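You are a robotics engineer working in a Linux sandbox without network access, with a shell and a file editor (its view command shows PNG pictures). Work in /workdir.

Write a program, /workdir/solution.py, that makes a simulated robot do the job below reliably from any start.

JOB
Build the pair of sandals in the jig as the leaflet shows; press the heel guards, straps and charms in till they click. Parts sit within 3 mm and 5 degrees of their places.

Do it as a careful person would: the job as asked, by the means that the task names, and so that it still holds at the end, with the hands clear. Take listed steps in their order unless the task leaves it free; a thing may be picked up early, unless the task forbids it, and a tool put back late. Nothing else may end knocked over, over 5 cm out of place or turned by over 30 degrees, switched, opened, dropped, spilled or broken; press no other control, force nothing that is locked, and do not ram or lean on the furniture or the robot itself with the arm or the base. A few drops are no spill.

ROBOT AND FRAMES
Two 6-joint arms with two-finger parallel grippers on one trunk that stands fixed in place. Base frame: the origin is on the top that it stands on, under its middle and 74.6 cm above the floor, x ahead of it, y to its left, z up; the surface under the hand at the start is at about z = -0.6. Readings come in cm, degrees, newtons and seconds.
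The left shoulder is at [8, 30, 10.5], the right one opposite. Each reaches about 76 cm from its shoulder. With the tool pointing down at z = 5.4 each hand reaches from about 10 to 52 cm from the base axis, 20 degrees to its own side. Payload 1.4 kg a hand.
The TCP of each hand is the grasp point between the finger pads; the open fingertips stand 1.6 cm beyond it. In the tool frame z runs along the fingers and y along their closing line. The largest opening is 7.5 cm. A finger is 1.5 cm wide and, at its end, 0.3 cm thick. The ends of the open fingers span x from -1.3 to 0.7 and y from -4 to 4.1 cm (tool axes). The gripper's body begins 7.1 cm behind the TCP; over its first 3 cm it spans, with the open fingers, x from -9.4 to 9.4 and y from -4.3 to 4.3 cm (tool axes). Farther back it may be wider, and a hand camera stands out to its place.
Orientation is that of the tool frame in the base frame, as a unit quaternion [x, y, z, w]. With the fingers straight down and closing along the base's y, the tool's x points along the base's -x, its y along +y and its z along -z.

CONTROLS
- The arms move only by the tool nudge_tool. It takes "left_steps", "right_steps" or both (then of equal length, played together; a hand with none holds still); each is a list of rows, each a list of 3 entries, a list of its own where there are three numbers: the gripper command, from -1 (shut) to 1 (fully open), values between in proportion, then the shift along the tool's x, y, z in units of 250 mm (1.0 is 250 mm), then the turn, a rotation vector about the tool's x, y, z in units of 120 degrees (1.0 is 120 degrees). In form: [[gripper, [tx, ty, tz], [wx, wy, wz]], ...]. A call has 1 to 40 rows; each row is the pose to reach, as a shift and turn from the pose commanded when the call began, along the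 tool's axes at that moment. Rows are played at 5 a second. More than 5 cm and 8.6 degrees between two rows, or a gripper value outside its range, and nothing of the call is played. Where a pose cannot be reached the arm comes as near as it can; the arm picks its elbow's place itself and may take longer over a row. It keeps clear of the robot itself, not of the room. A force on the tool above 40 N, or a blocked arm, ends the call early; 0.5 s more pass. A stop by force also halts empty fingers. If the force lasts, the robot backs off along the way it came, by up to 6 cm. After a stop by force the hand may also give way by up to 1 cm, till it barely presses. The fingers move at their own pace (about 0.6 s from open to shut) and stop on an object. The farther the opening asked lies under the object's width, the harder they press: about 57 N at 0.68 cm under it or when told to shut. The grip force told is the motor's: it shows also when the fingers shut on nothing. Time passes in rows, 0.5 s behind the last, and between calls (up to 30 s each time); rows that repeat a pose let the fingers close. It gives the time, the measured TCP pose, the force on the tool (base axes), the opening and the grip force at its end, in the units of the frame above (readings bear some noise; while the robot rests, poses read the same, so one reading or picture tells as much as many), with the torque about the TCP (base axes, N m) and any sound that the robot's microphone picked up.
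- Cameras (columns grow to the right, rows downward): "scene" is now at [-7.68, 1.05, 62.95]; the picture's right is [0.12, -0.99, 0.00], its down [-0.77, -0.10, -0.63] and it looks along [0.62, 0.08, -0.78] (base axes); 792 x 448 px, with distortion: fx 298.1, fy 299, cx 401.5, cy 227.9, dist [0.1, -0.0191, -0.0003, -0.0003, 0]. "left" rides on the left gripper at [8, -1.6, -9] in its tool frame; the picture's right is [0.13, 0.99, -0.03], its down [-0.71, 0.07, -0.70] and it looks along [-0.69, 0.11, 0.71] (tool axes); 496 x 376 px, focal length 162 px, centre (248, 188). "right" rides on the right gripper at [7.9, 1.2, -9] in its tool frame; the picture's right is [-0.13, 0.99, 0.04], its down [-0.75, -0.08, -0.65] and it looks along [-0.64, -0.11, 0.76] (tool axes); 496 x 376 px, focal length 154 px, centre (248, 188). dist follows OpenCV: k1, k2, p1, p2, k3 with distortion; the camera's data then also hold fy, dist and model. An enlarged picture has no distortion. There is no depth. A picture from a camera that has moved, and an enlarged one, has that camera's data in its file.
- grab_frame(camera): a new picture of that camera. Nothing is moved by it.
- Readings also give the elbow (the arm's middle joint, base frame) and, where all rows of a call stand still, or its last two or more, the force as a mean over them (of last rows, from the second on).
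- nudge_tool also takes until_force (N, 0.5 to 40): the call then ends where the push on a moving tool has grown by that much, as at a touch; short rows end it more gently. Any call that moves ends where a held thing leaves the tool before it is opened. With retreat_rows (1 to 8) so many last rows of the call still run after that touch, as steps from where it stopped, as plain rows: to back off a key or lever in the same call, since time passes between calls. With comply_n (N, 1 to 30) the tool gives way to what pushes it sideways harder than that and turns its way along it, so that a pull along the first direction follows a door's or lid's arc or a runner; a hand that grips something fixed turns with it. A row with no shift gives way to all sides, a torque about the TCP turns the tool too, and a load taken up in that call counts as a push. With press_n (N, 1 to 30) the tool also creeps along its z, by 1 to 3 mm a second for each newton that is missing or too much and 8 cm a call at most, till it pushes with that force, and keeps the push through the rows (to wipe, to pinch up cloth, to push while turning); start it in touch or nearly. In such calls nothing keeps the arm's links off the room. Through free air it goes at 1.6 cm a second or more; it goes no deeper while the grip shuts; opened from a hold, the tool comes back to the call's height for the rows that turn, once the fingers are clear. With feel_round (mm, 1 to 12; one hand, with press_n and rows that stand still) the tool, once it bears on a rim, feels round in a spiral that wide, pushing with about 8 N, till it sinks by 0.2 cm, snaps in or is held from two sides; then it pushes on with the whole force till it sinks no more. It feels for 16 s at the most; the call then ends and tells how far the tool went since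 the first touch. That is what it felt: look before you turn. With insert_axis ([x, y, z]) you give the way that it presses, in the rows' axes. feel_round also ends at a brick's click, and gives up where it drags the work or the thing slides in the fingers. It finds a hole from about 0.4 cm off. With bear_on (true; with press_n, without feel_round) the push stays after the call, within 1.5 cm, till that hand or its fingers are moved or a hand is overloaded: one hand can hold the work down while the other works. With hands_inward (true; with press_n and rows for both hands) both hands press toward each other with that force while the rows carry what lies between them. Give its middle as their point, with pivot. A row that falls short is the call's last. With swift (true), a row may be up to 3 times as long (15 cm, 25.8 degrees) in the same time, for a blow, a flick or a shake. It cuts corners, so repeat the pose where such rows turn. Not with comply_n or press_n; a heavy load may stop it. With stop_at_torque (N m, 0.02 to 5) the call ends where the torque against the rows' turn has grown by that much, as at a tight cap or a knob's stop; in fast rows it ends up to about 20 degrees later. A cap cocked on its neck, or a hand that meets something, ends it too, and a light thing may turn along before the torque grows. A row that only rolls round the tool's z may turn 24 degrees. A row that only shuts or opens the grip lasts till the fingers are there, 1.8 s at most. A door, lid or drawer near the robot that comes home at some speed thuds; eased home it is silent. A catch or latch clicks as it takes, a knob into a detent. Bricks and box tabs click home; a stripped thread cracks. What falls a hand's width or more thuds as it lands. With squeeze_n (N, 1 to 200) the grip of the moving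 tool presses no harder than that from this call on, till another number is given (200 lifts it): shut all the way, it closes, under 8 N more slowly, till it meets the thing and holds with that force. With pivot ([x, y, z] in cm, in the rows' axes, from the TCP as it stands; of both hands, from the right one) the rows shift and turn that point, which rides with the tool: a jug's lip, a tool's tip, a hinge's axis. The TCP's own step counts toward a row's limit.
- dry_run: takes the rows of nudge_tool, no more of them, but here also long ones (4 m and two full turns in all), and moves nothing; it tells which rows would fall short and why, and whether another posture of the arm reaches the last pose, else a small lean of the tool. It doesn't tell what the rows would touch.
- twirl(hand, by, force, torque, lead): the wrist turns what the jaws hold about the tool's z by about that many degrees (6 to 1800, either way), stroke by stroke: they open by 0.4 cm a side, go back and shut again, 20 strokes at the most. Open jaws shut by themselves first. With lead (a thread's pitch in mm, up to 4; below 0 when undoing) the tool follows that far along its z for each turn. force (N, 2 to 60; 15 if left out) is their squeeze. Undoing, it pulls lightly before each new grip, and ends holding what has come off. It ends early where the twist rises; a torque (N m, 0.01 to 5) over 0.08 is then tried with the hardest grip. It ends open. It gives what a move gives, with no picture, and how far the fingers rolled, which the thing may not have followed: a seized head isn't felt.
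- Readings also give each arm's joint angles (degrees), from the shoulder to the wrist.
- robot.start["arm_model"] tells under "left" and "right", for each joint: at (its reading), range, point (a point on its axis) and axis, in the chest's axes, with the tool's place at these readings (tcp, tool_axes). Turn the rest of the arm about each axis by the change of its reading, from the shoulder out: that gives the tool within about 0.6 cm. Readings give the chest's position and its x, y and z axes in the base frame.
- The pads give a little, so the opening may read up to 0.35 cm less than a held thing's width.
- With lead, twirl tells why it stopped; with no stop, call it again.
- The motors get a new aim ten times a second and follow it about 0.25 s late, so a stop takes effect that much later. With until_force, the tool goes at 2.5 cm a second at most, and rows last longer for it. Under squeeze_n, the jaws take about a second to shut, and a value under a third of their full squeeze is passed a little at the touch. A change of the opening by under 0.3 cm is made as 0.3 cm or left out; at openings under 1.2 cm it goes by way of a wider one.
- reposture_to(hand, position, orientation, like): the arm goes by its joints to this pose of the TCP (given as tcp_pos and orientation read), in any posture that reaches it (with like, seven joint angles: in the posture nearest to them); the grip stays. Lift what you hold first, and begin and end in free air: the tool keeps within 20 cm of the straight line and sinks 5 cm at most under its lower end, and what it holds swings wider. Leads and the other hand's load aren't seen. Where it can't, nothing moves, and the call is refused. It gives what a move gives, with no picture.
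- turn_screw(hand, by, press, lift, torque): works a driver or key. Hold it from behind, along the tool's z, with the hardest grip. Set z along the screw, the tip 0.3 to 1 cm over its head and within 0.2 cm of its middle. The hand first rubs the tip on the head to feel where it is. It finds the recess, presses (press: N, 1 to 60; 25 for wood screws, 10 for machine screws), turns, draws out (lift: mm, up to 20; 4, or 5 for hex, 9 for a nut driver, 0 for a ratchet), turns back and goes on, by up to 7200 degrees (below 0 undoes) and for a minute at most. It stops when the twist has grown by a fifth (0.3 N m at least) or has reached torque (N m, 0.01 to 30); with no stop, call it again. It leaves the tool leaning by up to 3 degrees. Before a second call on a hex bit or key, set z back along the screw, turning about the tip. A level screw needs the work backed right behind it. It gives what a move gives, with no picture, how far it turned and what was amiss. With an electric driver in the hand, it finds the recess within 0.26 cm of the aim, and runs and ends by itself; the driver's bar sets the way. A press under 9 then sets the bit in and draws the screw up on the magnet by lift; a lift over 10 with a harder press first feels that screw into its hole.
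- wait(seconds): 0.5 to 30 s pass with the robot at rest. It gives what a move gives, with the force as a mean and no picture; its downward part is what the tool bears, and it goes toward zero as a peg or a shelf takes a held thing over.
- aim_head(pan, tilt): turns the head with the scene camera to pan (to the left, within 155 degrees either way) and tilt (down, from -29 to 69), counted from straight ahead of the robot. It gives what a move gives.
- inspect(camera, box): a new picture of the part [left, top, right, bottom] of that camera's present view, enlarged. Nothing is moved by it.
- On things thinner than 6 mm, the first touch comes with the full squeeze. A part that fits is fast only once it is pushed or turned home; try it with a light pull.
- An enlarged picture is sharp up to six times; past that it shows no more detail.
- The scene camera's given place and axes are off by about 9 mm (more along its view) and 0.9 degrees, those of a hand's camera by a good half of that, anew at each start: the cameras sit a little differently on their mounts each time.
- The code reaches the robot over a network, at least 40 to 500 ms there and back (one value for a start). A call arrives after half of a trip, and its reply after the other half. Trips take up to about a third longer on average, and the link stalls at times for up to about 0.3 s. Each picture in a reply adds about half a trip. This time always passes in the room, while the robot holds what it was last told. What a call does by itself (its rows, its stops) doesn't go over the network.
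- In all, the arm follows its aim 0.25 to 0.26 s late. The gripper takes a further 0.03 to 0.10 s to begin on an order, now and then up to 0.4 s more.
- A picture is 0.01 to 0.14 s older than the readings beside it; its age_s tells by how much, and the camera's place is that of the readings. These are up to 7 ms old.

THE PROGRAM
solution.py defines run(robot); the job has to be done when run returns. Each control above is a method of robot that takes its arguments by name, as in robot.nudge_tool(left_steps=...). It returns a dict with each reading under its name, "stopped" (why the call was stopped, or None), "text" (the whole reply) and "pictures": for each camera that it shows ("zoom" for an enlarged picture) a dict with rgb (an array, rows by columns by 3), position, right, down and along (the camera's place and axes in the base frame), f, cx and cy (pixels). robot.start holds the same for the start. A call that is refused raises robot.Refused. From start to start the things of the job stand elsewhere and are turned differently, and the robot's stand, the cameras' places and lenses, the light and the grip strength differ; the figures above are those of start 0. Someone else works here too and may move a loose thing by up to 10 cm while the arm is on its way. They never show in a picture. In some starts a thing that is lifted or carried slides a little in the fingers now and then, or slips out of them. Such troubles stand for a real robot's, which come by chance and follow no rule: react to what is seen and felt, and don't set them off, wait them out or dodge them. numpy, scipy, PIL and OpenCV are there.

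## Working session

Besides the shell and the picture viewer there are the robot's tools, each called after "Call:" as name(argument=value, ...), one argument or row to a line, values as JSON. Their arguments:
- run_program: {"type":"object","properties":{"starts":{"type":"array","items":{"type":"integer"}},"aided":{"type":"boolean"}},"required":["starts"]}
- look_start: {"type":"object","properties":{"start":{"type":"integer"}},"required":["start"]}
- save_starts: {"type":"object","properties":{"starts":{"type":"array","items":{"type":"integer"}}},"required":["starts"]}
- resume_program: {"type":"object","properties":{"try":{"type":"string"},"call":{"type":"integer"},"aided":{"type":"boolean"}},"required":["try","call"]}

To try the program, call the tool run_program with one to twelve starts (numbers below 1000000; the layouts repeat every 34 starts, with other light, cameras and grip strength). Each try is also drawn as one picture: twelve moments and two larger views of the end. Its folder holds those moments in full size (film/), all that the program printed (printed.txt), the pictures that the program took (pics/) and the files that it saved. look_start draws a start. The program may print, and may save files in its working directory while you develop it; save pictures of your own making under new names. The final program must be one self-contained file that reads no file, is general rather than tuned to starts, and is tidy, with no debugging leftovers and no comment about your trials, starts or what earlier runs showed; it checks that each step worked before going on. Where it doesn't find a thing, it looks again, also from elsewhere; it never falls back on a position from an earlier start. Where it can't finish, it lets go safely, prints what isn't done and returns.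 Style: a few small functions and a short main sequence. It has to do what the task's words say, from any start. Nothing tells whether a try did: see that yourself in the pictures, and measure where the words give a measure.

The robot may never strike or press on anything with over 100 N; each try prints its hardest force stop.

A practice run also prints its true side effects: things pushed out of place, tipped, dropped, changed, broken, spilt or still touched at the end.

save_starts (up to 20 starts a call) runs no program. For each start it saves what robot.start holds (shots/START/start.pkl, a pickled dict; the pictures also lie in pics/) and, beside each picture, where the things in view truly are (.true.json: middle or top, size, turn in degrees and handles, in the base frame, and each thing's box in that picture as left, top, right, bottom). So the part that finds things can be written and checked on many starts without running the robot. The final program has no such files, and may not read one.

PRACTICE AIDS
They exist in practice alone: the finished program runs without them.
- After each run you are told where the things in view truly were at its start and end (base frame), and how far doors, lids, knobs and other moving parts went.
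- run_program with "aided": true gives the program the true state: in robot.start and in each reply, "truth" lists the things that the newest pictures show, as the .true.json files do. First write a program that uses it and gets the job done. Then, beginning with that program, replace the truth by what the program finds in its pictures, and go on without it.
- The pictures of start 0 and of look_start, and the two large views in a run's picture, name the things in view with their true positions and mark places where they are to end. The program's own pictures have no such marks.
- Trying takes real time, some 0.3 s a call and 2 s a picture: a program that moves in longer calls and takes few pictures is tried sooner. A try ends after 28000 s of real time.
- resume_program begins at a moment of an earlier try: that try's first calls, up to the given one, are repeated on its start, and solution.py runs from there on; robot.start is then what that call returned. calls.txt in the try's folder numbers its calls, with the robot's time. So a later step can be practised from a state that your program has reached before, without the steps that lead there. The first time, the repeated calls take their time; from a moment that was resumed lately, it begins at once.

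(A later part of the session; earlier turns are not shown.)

View /workdir/v/a.png

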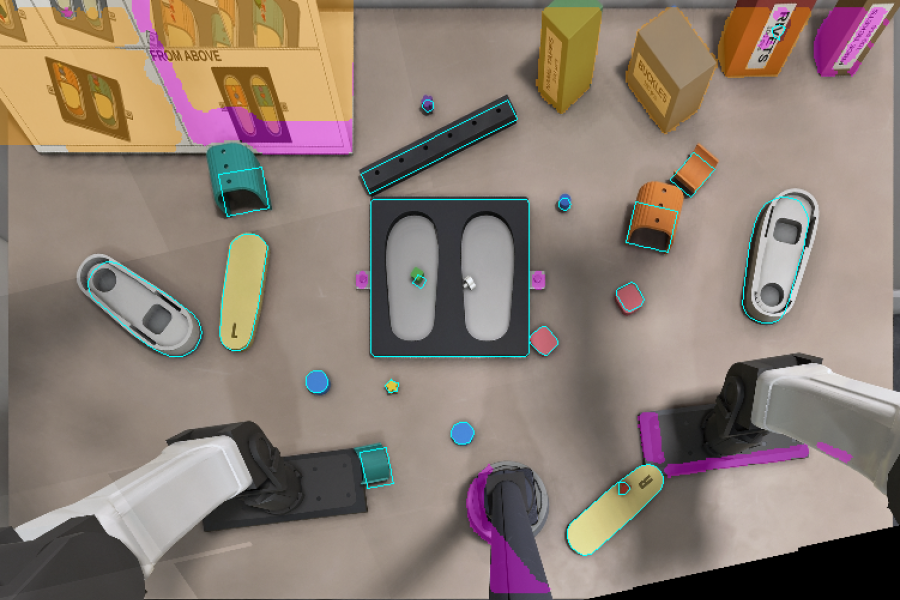

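Call:
run_program(
  starts=[225,226,228,229,230,231,232,233,234,235,236,237],
)

```text
start 225: the program ran to its end; ended at 2551 s after 1069 calls; force stops 0; side effects: none; picture: runs/053_start225/film.png
truly, at the start (base frame, cm): left-foot sandal sole middle [52.4, -40.3, 0.4], turned -171.0 degrees; round heel cushion middle [16.1, 12.1, -0.3], turned 171.0 degrees; square toe cushion middle [38.0, 24.0, -0.3], turned -77.0 degrees; left-foot footbed middle [24.0, 26.4, -0.2], turned -98.0 degrees; right-foot sandal sole middle [18.8, 41.8, 0.4], turned -47.0 degrees; round heel cushion middle [14.9, -27.4, -0.3], turned -49.0 degrees; square toe cushion middle [12.4, 2.8, -0.3], turned -1.0 degrees; right-foot footbed middle [32.3, -29.2, -0.2], turned -42.0 degrees; orange heel guard middle [58.7, -8.6, 0.4], turned -160.0 degrees; orange sandal strap middle [55.6, 10.2, 1.6], turned 122.0 degrees; yellow star charm middle [25.2, 19.2, 0.0], turned -30.0 degrees; blue ball charm middle [41.6, -8.8, 0.0], turned -161.0 degrees; white cloud charm middle [25.5, -19.7, -0.1], turned -168.0 degrees; teal heel guard middle [17.1, -1.7, 0.4], turned -159.0 degrees; teal sandal strap middle [37.8, 34.1, 1.6], turned -155.0 degrees; purple flower charm middle [56.6, -1.7, 0.0], turned 55.0 degrees
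truly, at the end (base frame, cm): left-foot sandal sole middle [32.4, 8.2, 0.8], turned -79.0 degrees; square toe cushion middle [35.6, 8.7, 0.9], turned -79.0 degrees; left-foot footbed middle [32.6, 8.2, 1.8], turned -79.0 degrees; right-foot sandal sole middle [34.4, -1.7, 0.8], turned -79.0 degrees; right-foot footbed middle [34.6, -1.7, 1.8], turned -79.0 degrees; orange heel guard middle [25.5, 6.8, 2.4], turned -79.0 degrees; orange sandal strap middle [28.7, 52.1, 1.6], turned -139.0 degrees; yellow star charm middle [25.2, 19.2, 0.0], turned -30.0 degrees; blue ball charm middle [41.6, -8.8, 0.0], turned -161.0 degrees; white cloud charm middle [25.5, -19.7, -0.1], turned -168.0 degrees; teal heel guard middle [27.5, -3.0, 2.4], turned -79.0 degrees; teal sandal strap middle [37.8, 34.1, 1.6], turned -155.0 degrees; purple flower charm middle [56.6, -1.7, 0.0], turned 55.0 degrees; red heart charm middle [29.0, -10.9, 0.1], turned 58.0 degrees; green diamond charm middle [53.3, 19.8, -0.1], turned -109.0 degrees; leaflet middle [52.7, 42.1, 12.6], turned -78.0 degrees

start 226: the program ran to its end; ended at 2601 s after 1230 calls; force stops 0; side effects: none; picture: runs/053_start226/film.png
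truly, at the start (base frame, cm): left-foot sandal sole middle [41.4, -31.6, 0.6], turned -29.0 degrees; round heel cushion middle [31.7, 35.7, 0.0], turned 173.0 degrees; square toe cushion middle [3.1, 16.7, 0.0], turned -84.0 degrees; left-foot footbed middle [21.6, 42.2, 0.0], turned -88.0 degrees; right-foot sandal sole middle [33.8, 56.1, 0.6], turned 108.0 degrees; round heel cushion middle [57.9, 11.1, 0.0], turned 42.0 degrees; square toe cushion middle [47.7, 1.3, 0.0], turned -125.0 degrees; right-foot footbed middle [21.3, -12.6, 0.0], turned -70.0 degrees; orange heel guard middle [26.5, 33.0, 0.7], turned -151.0 degrees; orange sandal strap middle [11.3, -0.7, 1.9], turned -34.0 degrees; yellow star charm middle [28.3, -11.7, 1.2], turned 159.0 degrees; blue ball charm middle [27.1, 0.0, 0.3], turned -125.0 degrees; white cloud charm middle [46.1, -6.8, 0.1], turned -168.0 degrees; teal heel guard middle [35.4, -3.6, 0.7], turned 15.0 degrees; teal sandal strap middle [40.0, 31.8, 1.9], turned -172.0 degrees; purple flower charm middle [40.1, 40.9, 0.3], turned 40.0 degrees
truly, at the end (base frame, cm): left-foot sandal sole middle [32.7, 20.5, 1.0], turned -83.0 degrees; round heel cushion middle [28.6, 9.9, 1.2], turned 171.0 degrees; left-foot footbed middle [32.9, 20.4, 2.0], turned -83.0 degrees; right-foot sandal sole middle [33.9, 10.5, 1.0], turned -83.0 degrees; round heel cushion middle [27.4, 19.8, 1.2], turned 49.0 degrees; square toe cushion middle [37.1, 10.9, 1.2], turned -82.0 degrees; right-foot footbed middle [34.1, 10.6, 2.0], turned -84.0 degrees; orange heel guard middle [25.8, 19.6, 2.6], turned -84.0 degrees; orange sandal strap middle [35.7, 20.8, 3.1], turned -83.0 degrees; yellow star charm middle [37.6, 21.0, 5.5], turned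 133.0 degrees; blue ball charm middle [35.7, 20.8, 5.5], turned -160.0 degrees; white cloud charm middle [33.9, 20.6, 5.5], turned -82.0 degrees; teal heel guard middle [26.9, 9.7, 2.6], turned -84.0 degrees; teal sandal strap middle [36.9, 10.9, 3.1], turned -84.0 degrees; purple flower charm middle [38.8, 11.1, 5.5], turned 60.0 degrees; red heart charm middle [36.9, 10.9, 5.5], turned -81.0 degrees

start 228: the program ran to its end; ended at 2297 s after 1096 calls; force stops 0; side effects: none; picture: runs/053_start228/film.png
truly, at the start (base frame, cm): left-foot sandal sole middle [34.1, -18.0, 0.3], turned 58.0 degrees; round heel cushion middle [23.7, 15.3, -0.4], turned 44.0 degrees; square toe cushion middle [21.4, 22.4, -0.4], turned 122.0 degrees; left-foot footbed middle [27.3, 44.3, -0.3], turned 105.0 degrees; right-foot sandal sole middle [50.7, 48.0, 0.3], turned -130.0 degrees; round heel cushion middle [46.3, 0.3, -0.4], turned -57.0 degrees; square toe cushion middle [49.6, -9.1, -0.4], turned -22.0 degrees; right-foot footbed middle [31.7, -32.5, -0.3], turned -133.0 degrees; orange heel guard middle [28.1, -1.8, 0.3], turned -96.0 degrees; orange sandal strap middle [65.4, 7.5, 1.5], turned 10.0 degrees; yellow star charm middle [35.8, 1.3, -0.1], turned -109.0 degrees; blue ball charm middle [37.6, 22.6, 0.3], turned -156.0 degrees; white cloud charm middle [40.2, 10.4, 0.2], turned 124.0 degrees; teal heel guard middle [26.8, 28.9, 0.3], turned -27.0 degrees; teal sandal strap middle [48.6, 36.0, 1.5], turned 167.0 degrees; purple flower charm middle [58.1, 4.4, -0.1], turned 92.0 degrees
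truly, at the end (base frame, cm): left-foot sandal sole middle [42.2, 21.6, 0.7], turned -102.0 degrees; left-foot footbed middle [42.4, 21.5, 1.7], turned -102.0 degrees; right-foot sandal sole middle [40.1, 11.9, 0.7], turned -102.0 degrees; right-foot footbed middle [40.3, 11.9, 1.7], turned -101.0 degrees; orange heel guard middle [35.3, 23.1, 2.3], turned -101.0 degrees; orange sandal strap middle [45.1, 21.0, 2.8], turned -102.0 degrees; yellow star charm middle [47.1, 20.6, 5.2], turned -100.0 degrees; blue ball charm middle [45.1, 21.0, 5.2], turned 17.0 degrees; white cloud charm middle [43.4, 21.3, 5.2], turned -103.0 degrees; teal heel guard middle [33.2, 13.4, 2.3], turned -101.0 degrees; teal sandal strap middle [43.0, 11.3, 2.8], turned -102.0 degrees; purple flower charm middle [44.9, 10.8, 5.2], turned -174.0 degrees; red heart charm middle [43.0, 11.3, 5.2], turned -102.0 degrees; green diamond charm middle [41.2, 11.7, 5.2], turned -106.0 degrees

start 229: the program ran to its end; ended at 3642 s after 1569 calls; force stops 0; side effects: none; picture: runs/053_start229/film.png
truly, at the start (base frame, cm): left-foot sandal sole middle [34.4, 56.4, 0.4], turned 82.0 degrees; round heel cushion middle [22.9, 5.7, -0.2], turned 115.0 degrees; square toe cushion middle [15.0, 6.5, -0.2], turned -147.0 degrees; left-foot footbed middle [16.2, -16.1, -0.2], turned -22.0 degrees; right-foot sandal sole middle [46.8, -30.7, 0.4], turned 115.0 degrees; round heel cushion middle [29.1, -3.6, -0.2], turned -55.0 degrees; square toe cushion middle [44.4, -11.5, -0.2], turned -99.0 degrees; right-foot footbed middle [42.7, 35.7, -0.2], turned -71.0 degrees; orange heel guard middle [36.2, -8.4, 0.5], turned 56.0 degrees; orange sandal strap middle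 [60.7, 4.6, 1.7], turned -34.0 degrees; yellow star charm middle [48.6, -12.9, 0.1], turned 147.0 degrees; blue ball charm middle [58.0, -3.8, 0.1], turned 26.0 degrees; white cloud charm middle [23.1, 12.8, -0.1], turned -152.0 degrees; teal heel guard middle [20.4, 21.1, 0.5], turned -152.0 degrees; teal sandal strap middle [27.4, 33.4, 1.7], turned -63.0 degrees; purple flower charm middle [50.4, 5.8, 0.0], turned 155.0 degrees
truly, at the end (base frame, cm): left-foot sandal sole middle [39.6, 17.3, 0.8], turned -95.0 degrees; left-foot footbed middle [39.8, 17.2, 1.8], turned -95.0 degrees; right-foot sandal sole middle [38.6, 7.3, 0.8], turned -96.0 degrees; right-foot footbed middle [38.8, 7.3, 1.8], turned -95.0 degrees; orange heel guard middle [32.6, 17.9, 2.4], turned -94.0 degrees; orange sandal strap middle [37.1, -22.9, 1.7], turned -66.0 degrees; yellow star charm middle [17.9, -1.7, 0.1], turned -122.0 degrees; blue ball charm middle [29.3, -12.7, 0.1], turned 113.0 degrees; white cloud charm middle [23.1, 12.8, -0.1], turned -152.0 degrees; teal heel guard middle [31.6, 8.0, 2.4], turned -95.0 degrees; teal sandal strap middle [27.4, 33.4, 1.7], turned -63.0 degrees; purple flower charm middle [51.7, 6.0, 0.1], turned 85.0 degrees; red heart charm middle [16.7, 11.1, 0.1], turned 169.0 degrees; green diamond charm middle [50.5, 12.9, 0.1], turned 92.0 degrees

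start 230: the program ran to its end; ended at 2472 s after 1216 calls; force stops 0; side effects: none; picture: runs/053_start230/film.png
truly, at the start (base frame, cm): left-foot sandal sole middle [28.8, 64.8, 0.6], turned 175.0 degrees; round heel cushion middle [41.3, 41.6, -0.1], turned 176.0 degrees; square toe cushion middle [51.4, 55.0, -0.1], turned -87.0 degrees; left-foot footbed middle [47.1, 47.0, 0.0], turned -95.0 degrees; right-foot sandal sole middle [34.1, -5.0, 0.6], turned 168.0 degrees; round heel cushion middle [18.7, -5.6, -0.1], turned -84.0 degrees; square toe cushion middle [14.7, 7.9, -0.1], turned -42.0 degrees; right-foot footbed middle [18.5, 31.4, 0.0], turned 17.0 degrees; orange heel guard middle [22.2, 43.1, 0.6], turned 110.0 degrees; orange sandal strap middle [51.1, 32.8, 1.8], turned 52.0 degrees; yellow star charm middle [62.4, 18.1, 0.2], turned 141.0 degrees; blue ball charm middle [28.4, 32.8, 0.2], turned 29.0 degrees; white cloud charm middle [28.2, -3.1, 0.1], turned 164.0 degrees; teal heel guard middle [45.7, -19.4, 0.6], turned 117.0 degrees; teal sandal strap middle [58.4, -8.8, 1.8], turned -120.0 degrees; purple flower charm middle [25.6, 18.3, 0.2], turned 136.0 degrees
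truly, at the end (base frame, cm): left-foot sandal sole middle [40.3, 21.5, 1.0], turned -99.0 degrees; round heel cushion middle [34.9, 22.2, 1.1], turned 171.0 degrees; square toe cushion middle [41.8, 11.0, 1.1], turned -98.0 degrees; left-foot footbed middle [40.5, 21.3, 2.0], turned -99.0 degrees; right-foot sandal sole middle [38.7, 11.5, 1.0], turned -99.0 degrees; right-foot footbed middle [38.9, 11.6, 2.0], turned -99.0 degrees; orange heel guard middle [33.3, 22.5, 2.6], turned -99.0 degrees; orange sandal strap middle [43.3, 21.0, 3.1], turned -98.0 degrees; yellow star charm middle [45.1, 20.6, 5.5], turned 119.0 degrees; blue ball charm middle [43.3, 21.0, 5.5], turned 84.0 degrees; white cloud charm middle [41.5, 21.2, 5.5], turned -98.0 degrees; teal heel guard middle [31.7, 12.6, 2.6], turned -98.0 degrees; teal sandal strap middle [41.7, 11.1, 3.1], turned -99.0 degrees; purple flower charm middle [43.5, 10.8, 5.5], turned 44.0 degrees; red heart charm middle [41.6, 11.1, 5.5], turned -97.0 degrees; green diamond charm middle [39.8, 11.4, 5.5], turned 81.0 degrees

start 231: the program ran to its end; ended at 2303 s after 1092 calls; force stops 0; side effects: none; picture: runs/053_start231/film.png
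truly, at the start (base frame, cm): left-foot sandal sole middle [27.7, -59.2, 0.7], turned 50.0 degrees; round heel cushion middle [26.1, -1.3, 0.1], turned -103.0 degrees; square toe cushion middle [21.9, -15.1, 0.1], turned 76.0 degrees; left-foot footbed middle [33.6, 25.5, 0.1], turned -139.0 degrees; right-foot sandal sole middle [10.3, 13.2, 0.7], turned 92.0 degrees; round heel cushion middle [17.7, -8.7, 0.1], turned -30.0 degrees; square toe cushion middle [55.6, -36.9, 0.1], turned 30.0 degrees; right-foot footbed middle [19.2, -37.2, 0.1], turned -140.0 degrees; orange heel guard middle [23.7, 5.3, 0.8], turned -164.0 degrees; orange sandal strap middle [45.2, -39.7, 2.0], turned -5.0 degrees; yellow star charm middle [33.4, -8.9, 0.6], turned 8.0 degrees; blue ball charm middle [61.7, -13.8, 0.4], turned -132.0 degrees; white cloud charm middle [34.7, -25.3, 0.2], turned 104.0 degrees; teal heel guard middle [53.0, -26.5, 0.8], turned -153.0 degrees; teal sandal strap middle [34.5, 12.1, 2.0], turned 171.0 degrees; purple flower charm middle [42.5, 5.5, 0.4], turned 112.0 degrees
truly, at the end (base frame, cm): left-foot sandal sole middle [38.5, -6.4, 1.1], turned -83.0 degrees; left-foot footbed middle [38.7, -6.4, 2.1], turned -84.0 degrees; right-foot sandal sole middle [39.5, -16.4, 1.1], turned -83.0 degrees; right-foot footbed middle [39.6, -16.3, 2.1], turned -83.0 degrees; orange heel guard middle [31.5, -7.2, 2.7], turned -84.0 degrees; orange sandal strap middle [41.5, -6.1, 3.2], turned -84.0 degrees; yellow star charm middle [43.4, -5.9, 5.7], turned -84.0 degrees; blue ball charm middle [41.5, -6.1, 5.7], turned -106.0 degrees; white cloud charm middle [39.6, -6.2, 5.7], turned -84.0 degrees; teal heel guard middle [32.5, -17.1, 2.7], turned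 -83.0 degrees; teal sandal strap middle [42.5, -16.0, 3.2], turned -83.0 degrees; purple flower charm middle [44.3, -15.7, 5.7], turned 61.0 degrees; red heart charm middle [42.5, -16.0, 5.7], turned -82.0 degrees; green diamond charm middle [40.6, -16.2, 5.7], turned -82.0 degrees

start 232: the program ran to its end; ended at 2087 s after 1008 calls; force stops 0; side effects: none; picture: runs/053_start232/film.png
truly, at the start (base frame, cm): left-foot sandal sole middle [35.0, -39.5, 0.6], turned 154.0 degrees; round heel cushion middle [14.8, -7.0, 0.0], turned 140.0 degrees; square toe cushion middle [17.3, 5.0, 0.0], turned 72.0 degrees; left-foot footbed middle [54.8, -19.2, 0.0], turned 179.0 degrees; right-foot sandal sole middle [37.2, 37.5, 0.6], turned 26.0 degrees; round heel cushion middle [18.6, 20.9, 0.0], turned 161.0 degrees; square toe cushion middle [24.5, -5.0, 0.0], turned -165.0 degrees; right-foot footbed middle [22.9, 35.8, 0.0], turned -65.0 degrees; orange heel guard middle [60.3, 3.9, 0.7], turned 0.0 degrees; orange sandal strap middle [20.6, -22.6, 1.9], turned 89.0 degrees; yellow star charm middle [60.2, -7.7, 0.3], turned 119.0 degrees; blue ball charm middle [56.7, 10.2, 0.3], turned -102.0 degrees; white cloud charm middle [36.6, 16.8, 0.5], turned 35.0 degrees; teal heel guard middle [11.8, 10.3, 0.7], turned 1.0 degrees; teal sandal strap middle [22.5, 45.5, 1.9], turned 157.0 degrees; purple flower charm middle [28.6, 30.1, 0.3], turned -3.0 degrees
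truly, at the end (base frame, cm): left-foot sandal sole middle [35.0, 15.8, 1.0], turned -78.0 degrees; left-foot footbed middle [35.2, 15.8, 2.0], turned -78.0 degrees; right-foot sandal sole middle [37.0, 5.9, 1.0], turned -78.0 degrees; right-foot footbed middle [37.2, 6.0, 2.0], turned -79.0 degrees; orange heel guard middle [28.1, 14.3, 2.6], turned -78.0 degrees; orange sandal strap middle [37.9, 16.4, 3.1], turned -78.0 degrees; yellow star charm middle [39.7, 16.7, 5.5], turned 139.0 degrees; blue ball charm middle [37.9, 16.4, 5.5], turned -33.0 degrees; white cloud charm middle [36.1, 16.0, 5.5], turned -79.0 degrees; teal heel guard middle [30.1, 4.5, 2.6], turned -78.0 degrees; teal sandal strap middle [39.9, 6.6, 3.1], turned -79.0 degrees; purple flower charm middle [41.8, 7.0, 5.5], turned 65.0 degrees; red heart charm middle [39.9, 6.6, 5.5], turned -76.0 degrees; green diamond charm middle [38.1, 6.2, 5.5], turned -166.0 degrees; leaflet middle [54.2, 51.8, 12.8], turned -78.0 degrees

start 233: the program ran to its end; ended at 3281 s after 1441 calls; force stops 1, the hardest at 40 N; side effects: none; picture: runs/053_start233/film.png
truly, at the start (base frame, cm): left-foot sandal sole middle [25.0, 20.7, 0.8], turned -38.0 degrees; round heel cushion middle [21.9, -6.2, 0.2], turned 41.0 degrees; square toe cushion middle [4.7, -12.1, 0.2], turned -62.0 degrees; left-foot footbed middle [39.8, 8.6, 0.2], turned -66.0 degrees; right-foot sandal sole middle [44.5, -60.4, 0.8], turned 69.0 degrees; round heel cushion middle [13.7, -13.3, 0.2], turned 83.0 degrees; square toe cushion middle [60.9, -28.5, 0.2], turned -87.0 degrees; right-foot footbed middle [42.6, -40.3, 0.2], turned -78.0 degrees; orange heel guard middle [17.7, 9.8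, 0.9], turned -116.0 degrees; orange sandal strap middle [43.0, 20.1, 2.1], turned -158.0 degrees; yellow star charm middle [56.5, -36.5, 0.5], turned -86.0 degrees; blue ball charm middle [38.6, -23.6, 0.9], turned -120.0 degrees; white cloud charm middle [64.2, -18.3, 0.3], turned 47.0 degrees; teal heel guard middle [23.9, -32.9, 0.9], turned 101.0 degrees; teal sandal strap middle [18.0, -23.8, 2.1], turned 71.0 degrees; purple flower charm middle [48.0, -1.6, 0.5], turned 174.0 degrees
truly, at the end (base frame, cm): left-foot sandal sole middle [36.6, -11.8, 1.2], turned -81.0 degrees; left-foot footbed middle [36.8, -11.8, 2.2], turned -81.0 degrees; right-foot sandal sole middle [38.0, -21.8, 1.2], turned -82.0 degrees; right-foot footbed middle [38.3, -21.8, 2.2], turned -83.0 degrees; orange heel guard middle [29.6, -12.9, 2.8], turned -81.0 degrees; orange sandal strap middle [39.6, -11.3, 3.3], turned -81.0 degrees; yellow star charm middle [41.5, -11.0, 5.8], turned -82.0 degrees; blue ball charm middle [39.6, -11.3, 5.8], turned -56.0 degrees; white cloud charm middle [37.8, -11.6, 5.8], turned -83.0 degrees; teal heel guard middle [31.1, -22.7, 2.8], turned -82.0 degrees; teal sandal strap middle [41.0, -21.4, 3.3], turned -82.0 degrees; purple flower charm middle [42.9, -21.1, 5.8], turned -81.0 degrees; red heart charm middle [41.0, -21.4, 5.8], turned -78.0 degrees; green diamond charm middle [39.1, -21.6, 5.8], turned 6.0 degrees

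start 234: the program ran to its end; ended at 3550 s after 1423 calls; force stops 0; side effects: none; picture: runs/053_start234/film.png
truly, at the start (base frame, cm): left-foot sandal sole middle [33.4, -27.0, 1.0], turned -83.0 degrees; round heel cushion middle [19.1, 18.9, 0.4], turned -29.0 degrees; square toe cushion middle [20.8, 36.3, 0.4], turned -130.0 degrees; left-foot footbed middle [47.6, 46.7, 0.4], turned 77.0 degrees; right-foot sandal sole middle [40.9, 61.9, 1.0], turned -134.0 degrees; round heel cushion middle [28.5, 1.2, 0.4], turned -16.0 degrees; square toe cushion middle [13.9, 26.2, 0.4], turned 72.0 degrees; right-foot footbed middle [45.5, -14.0, 0.4], turned 74.0 degrees; orange heel guard middle [14.5, 45.7, 1.0], turned -97.0 degrees; orange sandal strap middle [52.1, 34.0, 2.3], turned -68.0 degrees; yellow star charm middle [60.2, 5.2, 0.7], turned -23.0 degrees; blue ball charm middle [25.9, 22.8, 0.7], turned -54.0 degrees; white cloud charm middle [60.4, 11.2, 0.5], turned 154.0 degrees; teal heel guard middle [62.6, 23.1, 1.0], turned -89.0 degrees; teal sandal strap middle [28.0, -15.0, 2.3], turned -106.0 degrees; purple flower charm middle [29.2, 33.9, 0.7], turned 133.0 degrees
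truly, at the end (base frame, cm): left-foot sandal sole middle [40.2, 23.6, 1.4], turned -100.0 degrees; left-foot footbed middle [40.3, 23.5, 2.4], turned -100.0 degrees; right-foot sandal sole middle [38.5, 13.6, 1.4], turned -100.0 degrees; right-foot footbed middle [38.7, 13.6, 2.4], turned -100.0 degrees; orange heel guard middle [33.3, 24.8, 3.0], turned -99.0 degrees; orange sandal strap middle [43.2, 23.0, 3.5], turned -100.0 degrees; yellow star charm middle [45.1, 22.8, 5.9], turned -26.0 degrees; blue ball charm middle [43.2, 23.0, 5.9], turned -7.0 degrees; white cloud charm middle [41.4, 23.3, 5.9], turned -99.0 degrees; teal heel guard middle [31.5, 14.8, 3.0], turned -100.0 degrees; teal sandal strap middle [41.4, 13.1, 3.5], turned -100.0 degrees; purple flower charm middle [43.3, 12.7, 5.9], turned -171.0 degrees; red heart charm middle [41.4, 13.1, 5.9], turned -96.0 degrees; green diamond charm middle [39.6, 13.5, 5.9], turned -100.0 degrees

start 235: the program ran to its end; ended at 2223 s after 1061 calls; force stops 0; side effects: none; picture: runs/053_start235/film.png
truly, at the start (base frame, cm): left-foot sandal sole middle [26.9, -40.5, 1.0], turned -32.0 degrees; round heel cushion middle [45.8, 22.0, 0.3], turned -48.0 degrees; square toe cushion middle [20.9, 34.0, 0.3], turned 131.0 degrees; left-foot footbed middle [16.3, 10.8, 0.4], turned 110.0 degrees; right-foot sandal sole middle [21.8, 47.4, 1.0], turned -135.0 degrees; round heel cushion middle [14.2, -11.7, 0.3], turned 66.0 degrees; square toe cushion middle [18.0, -3.1, 0.3], turned -174.0 degrees; right-foot footbed middle [32.9, -14.8, 0.4], turned 39.0 degrees; orange heel guard middle [53.6, -16.3, 1.0], turned -81.0 degrees; orange sandal strap middle [39.7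, -27.1, 2.2], turned -110.0 degrees; yellow star charm middle [38.8, 1.2, 1.0], turned 167.0 degrees; blue ball charm middle [22.2, -4.5, 0.6], turned -20.0 degrees; white cloud charm middle [45.9, 26.3, 0.5], turned 17.0 degrees; teal heel guard middle [27.8, 21.7, 1.0], turned 161.0 degrees; teal sandal strap middle [37.5, 30.3, 2.2], turned 103.0 degrees; purple flower charm middle [19.6, 13.9, 1.5], turned 136.0 degrees
truly, at the end (base frame, cm): left-foot sandal sole middle [38.8, 9.3, 1.4], turned -92.0 degrees; round heel cushion middle [32.9, -0.5, 1.5], turned -47.0 degrees; left-foot footbed middle [38.9, 9.2, 2.4], turned -92.0 degrees; right-foot sandal sole middle [38.3, -0.8, 1.4], turned -92.0 degrees; right-foot footbed middle [38.5, -0.8, 2.4], turned -92.0 degrees; orange heel guard middle [31.7, 9.6, 3.0], turned -92.0 degrees; orange sandal strap middle [41.8, 9.2, 3.5], turned -92.0 degrees; yellow star charm middle [43.8, 9.1, 5.9], turned -92.0 degrees; blue ball charm middle [41.8, 9.2, 5.9], turned -21.0 degrees; white cloud charm middle [39.9, 9.2, 5.9], turned -92.0 degrees; teal heel guard middle [31.3, -0.5, 3.0], turned -92.0 degrees; teal sandal strap middle [41.3, -0.9, 3.5], turned -92.0 degrees; purple flower charm middle [43.2, -1.0, 5.9], turned 51.0 degrees; red heart charm middle [41.3, -0.9, 5.9], turned -91.0 degrees; green diamond charm middle [39.4, -0.8, 5.9], turned 178.0 degrees

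start 236: the program ran to its end; ended at 2316 s after 1059 calls; force stops 0; side effects: none; picture: runs/053_start236/film.png
truly, at the start (base frame, cm): left-foot sandal sole middle [50.4, 62.1, 1.1], turned 0.0 degrees; round heel cushion middle [25.9, 7.9, 0.4], turned 149.0 degrees; square toe cushion middle [29.7, 27.6, 0.4], turned -81.0 degrees; left-foot footbed middle [38.9, -9.9, 0.5], turned 111.0 degrees; right-foot sandal sole middle [26.8, -20.2, 1.1], turned -88.0 degrees; round heel cushion middle [17.5, 24.8, 0.4], turned -87.0 degrees; square toe cushion middle [53.4, -3.2, 0.4], turned -174.0 degrees; right-foot footbed middle [25.2, 43.4, 0.5], turned 23.0 degrees; orange heel guard middle [13.8, 15.5, 1.1], turned 141.0 degrees; orange sandal strap middle [63.7, 18.1, 2.3], turned 143.0 degrees; yellow star charm middle [65.3, 7.3, 0.7], turned 20.0 degrees; blue ball charm middle [53.9, 36.1, 0.7], turned 32.0 degrees; white cloud charm middle [42.0, 3.1, 0.6], turned -123.0 degrees; teal heel guard middle [38.9, 41.7, 1.1], turned -130.0 degrees; teal sandal strap middle [14.1, -5.0, 2.3], turned -82.0 degrees; purple flower charm middle [54.9, -3.7, 1.5], turned 51.0 degrees
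truly, at the end (base frame, cm): left-foot sandal sole middle [41.1, 22.6, 1.5], turned -102.0 degrees; square toe cushion middle [42.2, 12.1, 1.6], turned -102.0 degrees; left-foot footbed middle [41.2, 22.5, 2.5], turned -102.0 degrees; right-foot sandal sole middle [39.1, 12.7, 1.5], turned -102.0 degrees; square toe cushion middle [44.2, 21.9, 1.6], turned 79.0 degrees; right-foot footbed middle [39.3, 12.7, 2.5], turned -102.0 degrees; orange heel guard middle [34.2, 24.1, 3.0], turned -102.0 degrees; orange sandal strap middle [44.0, 21.9, 3.5], turned -102.0 degrees; yellow star charm middle [45.9, 21.5, 6.0], turned -171.0 degrees; blue ball charm middle [44.0, 21.9, 6.0], turned 174.0 degrees; white cloud charm middle [42.3, 22.3, 6.0], turned -104.0 degrees; teal heel guard middle [32.3, 14.2, 3.0], turned -103.0 degrees; teal sandal strap middle [42.1, 12.1, 3.5], turned -103.0 degrees; purple flower charm middle [43.9, 11.6, 6.0], turned -174.0 degrees; red heart charm middle [42.1, 12.1, 6.0], turned -100.0 degrees; green diamond charm middle [40.2, 12.5, 6.0], turned -11.0 degrees

start 237: the program ran to its end; ended at 2225 s after 909 calls; force stops 0; side effects: none; picture: runs/053_start237/film.png
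truly, at the start (base frame, cm): left-foot sandal sole middle [25.7, 40.0, 1.0], turned 119.0 degrees; round heel cushion middle [36.5, -18.3, 0.3], turned -53.0 degrees; square toe cushion middle [19.9, -8.9, 0.3], turned 162.0 degrees; left-foot footbed middle [35.1, 18.2, 0.4], turned -28.0 degrees; right-foot sandal sole middle [14.9, -46.3, 1.0], turned 141.0 degrees; round heel cushion middle [22.6, -23.2, 0.3], turned -158.0 degrees; square toe cushion middle [44.1, 21.9, 0.3], turned -82.0 degrees; right-foot footbed middle [49.3, -23.8, 0.4], turned 34.0 degrees; orange heel guard middle [14.3, 2.5, 1.0], turned 126.0 degrees; orange sandal strap middle [65.0, -10.0, 2.3], turned 45.0 degrees; yellow star charm middle [57.9, 4.2, 0.7], turned 116.0 degrees; blue ball charm middle [54.2, 17.0, 0.7], turned 87.0 degrees; white cloud charm middle [57.9, -8.7, 0.5], turned -151.0 degrees; teal heel guard middle [12.1, -13.6, 1.0], turned 104.0 degrees; teal sandal strap middle [49.8, 31.1, 2.3], turned 131.0 degrees; purple flower charm middle [53.3, 11.6, 0.7], turned 50.0 degrees
truly, at the end (base frame, cm): left-foot sandal sole middle [38.2, 2.5, 1.4], turned -98.0 degrees; left-foot footbed middle [38.4, 2.4, 2.4], turned -98.0 degrees; right-foot sandal sole middle [36.7, -7.5, 1.4], turned -99.0 degrees; square toe cushion middle [41.4, 1.9, 1.5], turned -99.0 degrees; right-foot footbed middle [36.8, -7.4, 2.4], turned -99.0 degrees; orange heel guard middle [31.2, 3.5, 3.0], turned -97.0 degrees; orange sandal strap middle [65.0, -10.0, 2.3], turned 45.0 degrees; yellow star charm middle [37.1, 39.0, 0.7], turned 149.0 degrees; blue ball charm middle [38.7, 22.4, 0.7], turned -119.0 degrees; white cloud charm middle [37.1, -35.9, 0.5], turned -9.0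 degrees; teal heel guard middle [29.7, -6.4, 3.0], turned -100.0 degrees; teal sandal strap middle [39.6, -7.9, 3.5], turned -99.0 degrees; purple flower charm middle [41.6, -8.2, 5.9], turned -99.0 degrees; red heart charm middle [39.6, -7.9, 5.9], turned -97.0 degrees; green diamond charm middle [37.8, -7.6, 5.9], turned 81.0 degrees
```

```bash
cd /workdir; cp -r src src_053; ./R 053 | sed 's/\(<nohand@[0-9]*>\)\{2,\}/\1../g' | cut -c1-700; for r in runs/053*; do n=$(( ${r##*start} % 34 )); [ -f $r/layout.pkl ] && cp $r/layout.pkl layouts/$n.pkl; done
```

```text
225 1068 O|||||rrou <gone@289>lD.mm||||ogua aaaD...<entry@515>|lfoo mm|ogua D.mmF|lfoo m|ogua aa<sit@616>laaD.mm|lfoo mm|tgua aD...<entry@772>|rfoo m|tgua <gone@795>laD.mm|rfoo m|ostr aSSS<nohand@1004>.. GAVE@1004 |tstr <nohand@1068>.. GAVE@1068 
226 1229 O||||lsqu D<short@267>D<short@274>D<short@285>a<short@292>a<short@302>S<short@308>SD<way@332>D.mmm||rsqu D<moved@413><gone@423>llllD.m||||lfoo m||rfoo m|ostr aaD...mm||wclo aa<moved@863>aaa<reach@917>aa.D<sit@979>D.m||ysta D....mm|||
228 1095 O|wclo |lsol aaaD.m|rsol D.mmm<seat@262>D.m|lrou D<moved@298><gone@308>lD.m|||rsqu D.mmm||||lfoo m||rfoo mm|ostr aa<drop@688>laD.mm|tstr D.....mm|wclo a<miss@813>a...D.m||||rhea aaaD..mm|
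229 1568 O||rsol a<moved@182><gone@188>laD.m|||||lfoo aD..mmm<seat@415>m||ogua aaD.mm|lfoo m|tgua aaD..mmF|rfoo mmm|tgua aaD.mm|rfoo m|ostr aaaSS<moved@812><gone@824>|gdia l<gone@838>l35<unseen@967>l|ostr <gone@991>|pflo l<gone@1003>l35<unseen@1133>l|ostr S<nohand@1203>.. GAVE@1203 |tstr <nohand@1210>..S<moved@1217><gone@1229>|gdia l<gone@1241>l35<unseen@1371>l<gone@1384>l35<unseen@1513> GAVE@1513 |tstr <nohand@1568>.. GAVE@1568 
230 1215 O|lsol aaD.m|||||||rfoo aD<drop@382>lD<drop@401>laD.m|ogua aaD..mmF|lfoo m|ogua aaD.mm|lfoo m|tgua aD...<entry@690>|rfoo mmm|tgua <gone@743>laD.mm|rfoo m|ostr aaD.mm||wclo aaa...D.m|||||
231 1091 O|lsol aaD.m|||||rsqu D......m||rfoo D.mmm<seat@406>D.mm||lfoo m|tgua aaD...<entry@595>|rfoo m|tgua D.mmF|rfoo m|tgua aaD.mm|rfoo m|||wclo aa.D......m|||||
232 1007 O|||||||||ogua a<reach@396>aa<sit@436>laD.mm|lfoo m||rfoo m|ostr aaa<drop@652>laD<drop@686>lD.mm|tstr D<way@731>D.mm|wclo a...D.m|||||pflo D...m
233 1440 O|lsol aD..mmm||lrou D<moved@246>D.m|lsqu D<short@277>D.m|||||ogua aD.mmF|lfoo mmm|ogua aaD.mm|lfoo m|tgua aaD.mmF|rfoo m|tgua aaD.mm|rfoo m|ostr S<moved@779>S<moved@790>S<moved@803>S<moved@811>SSaaaaD<drop@961>lD.m<drop@1000>mm||wclo aa<miss@1111>aaa<moved@1153>aa...D.m|||gdia aD....m||
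234 1422 O||rsol <gone@168>llD.m||lsqu Sa<short@265>S<short@274>S<short@285>SS<short@310>S<short@315>S<short@320>S<short@327>S<short@334>SD.m|rrou <gone@386>lD.mm||||ogua a<short@551>aD.mmF|lfoo m|ogua aaD.mm|lfoo m|tgua SSaaD.mm|rfoo m|ostr Sa<miss@844>a<miss@861>SS<moved@887>S<moved@896>S<moved@905>S<moved@915>S<moved@923>SS<moved@950>Sa<moved@973>SaSaaD<moved@1097>D..mm||wclo aa...D..m|||||
235 1060 O|lsol aaD.m|||||||rfoo D..m<seat@410>D<drop@435>lmm|ogua aaD.mm|lfoo mm|tgua aaaD..mm|rfoo m|ostr D...mm|tstr D<way@714>D..mm|wclo aaaa...D.m||||rhea D....mm|
236 1058 O||rsol D<miss@171><gone@177>lD.m||lsqu aaD.m||||||lfoo mm||rfoo mm|ostr aSaD..mm||wclo aa<moved@736>aa.D.m||||rhea aaaD.m|
237 908 O||rsol D<moved@169><gone@176>lD.m||||rsqu D....m|||ogua aaD.mm|lfoo m||rfoo m|ostr SS<moved@560>SSaaaa<nohand@732>.. GAVE@732 ||||
```

```bash
cd /workdir && cat ckmap.py | cut -c1-200; python3 - <<'E'
import cv2,glob,numpy as np
ims=[]
for n in (225,229,237,234):
    f=sorted(glob.glob('/workdir/runs/053_start%d/plan*.png'%n))[0];im=cv2.imread(f);ims.append(im[20:440,110:640])
cv2.imwrite('/workdir/v/a.png',np.vstack([np.hstack(ims[:2]),np.hstack(ims[2:])]))
E
W=170 ./L 053_start225 "SLANT\|look_over" | awk '$1>850&&$1<975' | grep -v "gripped\|felt\|put " | head -40
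```

```text
"""ckmap.py run call [run call ...] -> v/a.png height maps"""
import sys,glob
from devrun import *
def near(run,call):
    c=[int(f[-8:-4]) for f in glob.glob(f'/workdir/runs/{run}/ck*.pkl')];return loadck(run,min(c,key=lambda x:abs(x-int(call))))
def chart(b,text=''):
    H=np.maximum(b.heights(),b.clutter);im=cv2.applyColorMap((np.sqrt(H.clip(0,9)/9)*255).astype('uint8'),cv2.COLORMAP_TURBO)
    for a in b.arms:
        for r in (12,46,60):cv2.circle(im,tuple(Room.chart.cells(a.base[:3,3]).astype(int).tolist()),r*5,(200,200,200))
    im=np.ascontiguousarray(im[::-1])
    for p in b.loose():
        x,y=Room.chart.cells(p.middle).astype(int);cv2.putText(im,p.name[0]+p.name.split()[-2 if p.kind in('charm','cushion') else -1][:3],(int(x)+5,im.shape[0]-int(y)),0,.4,(255,255,255))
    im=im[50:-10,50:-50].copy();cv2.putText(im,text,(5,15),0,.5,(255,255,255));return im
def sheet(ims,cols=2):
    ims=ims+[0*ims[0]]*(-len(ims)%cols);cv2.imwrite('v/a.png',np.vstack([np.hstack(ims[i:i+cols]) for i in range(0,len(ims),cols)]))
if __name__=='__main__':
    a=sys.argv[1:];sheet([chart(near(r,c),r+' '+c) for r,c in zip(a[::2],a[1::2])])
851 refit right sole .64 [.04 .04 .04 -.07 .14 -.17]
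852 refit teal guard .86 [. -.03 .09 .03 .02 -.06]
852 misfit teal guard .03 .09 .06 clicked False
857 push 6.8 [1.8, -3.3, 7.7] [.05 .1 .03 -.04 . -.01]
858 push 13.6 [.8, -1.2, 13.6] [.08 -.12 .01 -.05 .1 -.24]
859 TEXT heard: snap
859 push 20.4 [-.1, -.4, 20.4] [.08 .02 .01 -.2 .14 .04]
863 refit right sole .7 [-.02 .02 -.03 -.24 -.53 -.5]
864 refit teal guard .73 [.03 -.04 -.08 .12 -.54 .51]
864 misfit teal guard .06 -.06 .51 clicked True
864 == right footbed real 1704 cpu 85
866 refit right sole .56 [.12 .11 -.1 .21 -.42 -.35]
867 refit right footbed .61 [-.18 -.04 .14 -.36 .01 -.19]
867 misfit right footbed .19 .19 .19 clicked False
867 == orange strap real 1707 cpu 85
869 rec orange strap .96 [.13 .11 -.12 .35 -.24 .28] tilt .43 low -.15 
869 aside orange strap left 12.09 None [-48.77 4.9] tilt .0 .0 tool 36.0 36.0 pad [-.53 .44] w 5.84 6.94
872 refit orange strap .77 [.07 -.01 -.1 .01 .12 .09]
878 refit orange strap .7 [.01 .02 -.22 -.11 .06 .18]
881 refit orange strap .75 [-.03 -.02 -. -.07 -.06 .12]
886 rec orange strap .95 [.05 -.12 -.02 -.02 .12 -.22] tilt .12 low -.02 
886 shove green diamond right [-9.45 24.18 .7] [-1.58 -5.89 .] 50.31 side -.74 axis .0
891 refit green diamond .84 [-.26 -.03 -.17 .1 .02 -4.17]
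905 rec green diamond .17 [-.27 2.82 .06 -22.05 84.8 -47.72] tilt 84.33 low -.25 
906 rec green diamond .73 [-1.14 .36 -.25 -47.81 -51.34 157.79] tilt 47.77 low -.33 
910 rec orange strap .95 [-.02 -.03 -.03 -.1 .17 -.05] tilt .2 low -.04 
910 shove green diamond right [-11.14 23.59 .57] [-. -6.1 .] 52.23 side .78 axis .5
915 refit green diamond .88 [.19 -.03 -.17 .3 .69 .81]
925 rec green diamond .19 [2.07 -.47 -.8 -104.01 15.53 52.3] tilt 52.77 low -1.03 
926 rec green diamond .82 [-.63 .86 -.21 .25 -.06 4.26] tilt 47.32 low -.39 
930 rec orange strap .88 [-.06 .1 -.1 .74 .67 .] tilt 1.0 low -.16 
930 shove green diamond right [-11.57 23.5 .57] [-. -6.1 .] 53.04 side .79 axis .55
935 refit green diamond .59 [-.13 -.23 -.15 .11 .62 .14]
946 rec green diamond .2 [-.43 1.95 1.07 -146.48 -53.63 49.46] tilt 94.28 low .67 
947 rec green diamond .26 [-.66 .35 -.18 -96.99 -76.49 110.46] tilt 48.34 low -.34 
948 rec green diamond .19 [-1.23 .28 1.36 -90.09 -82.9 113.9] tilt 46.41 low 1.18 
952 rec orange strap .85 [.08 -.04 -.01 -.62 .31 .22] tilt .69 low -.06 
956 rec green diamond .62 [-.99 2.29 -.18 -98.87 -70.44 105.7] tilt 49.06 low -.36 
956 TROUBLE orange strap no hand gets at the green diamond
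960 rec orange strap .87 [-.12 -.17 -.01 -.46 .04 -.12] tilt .46 low -.04 
```

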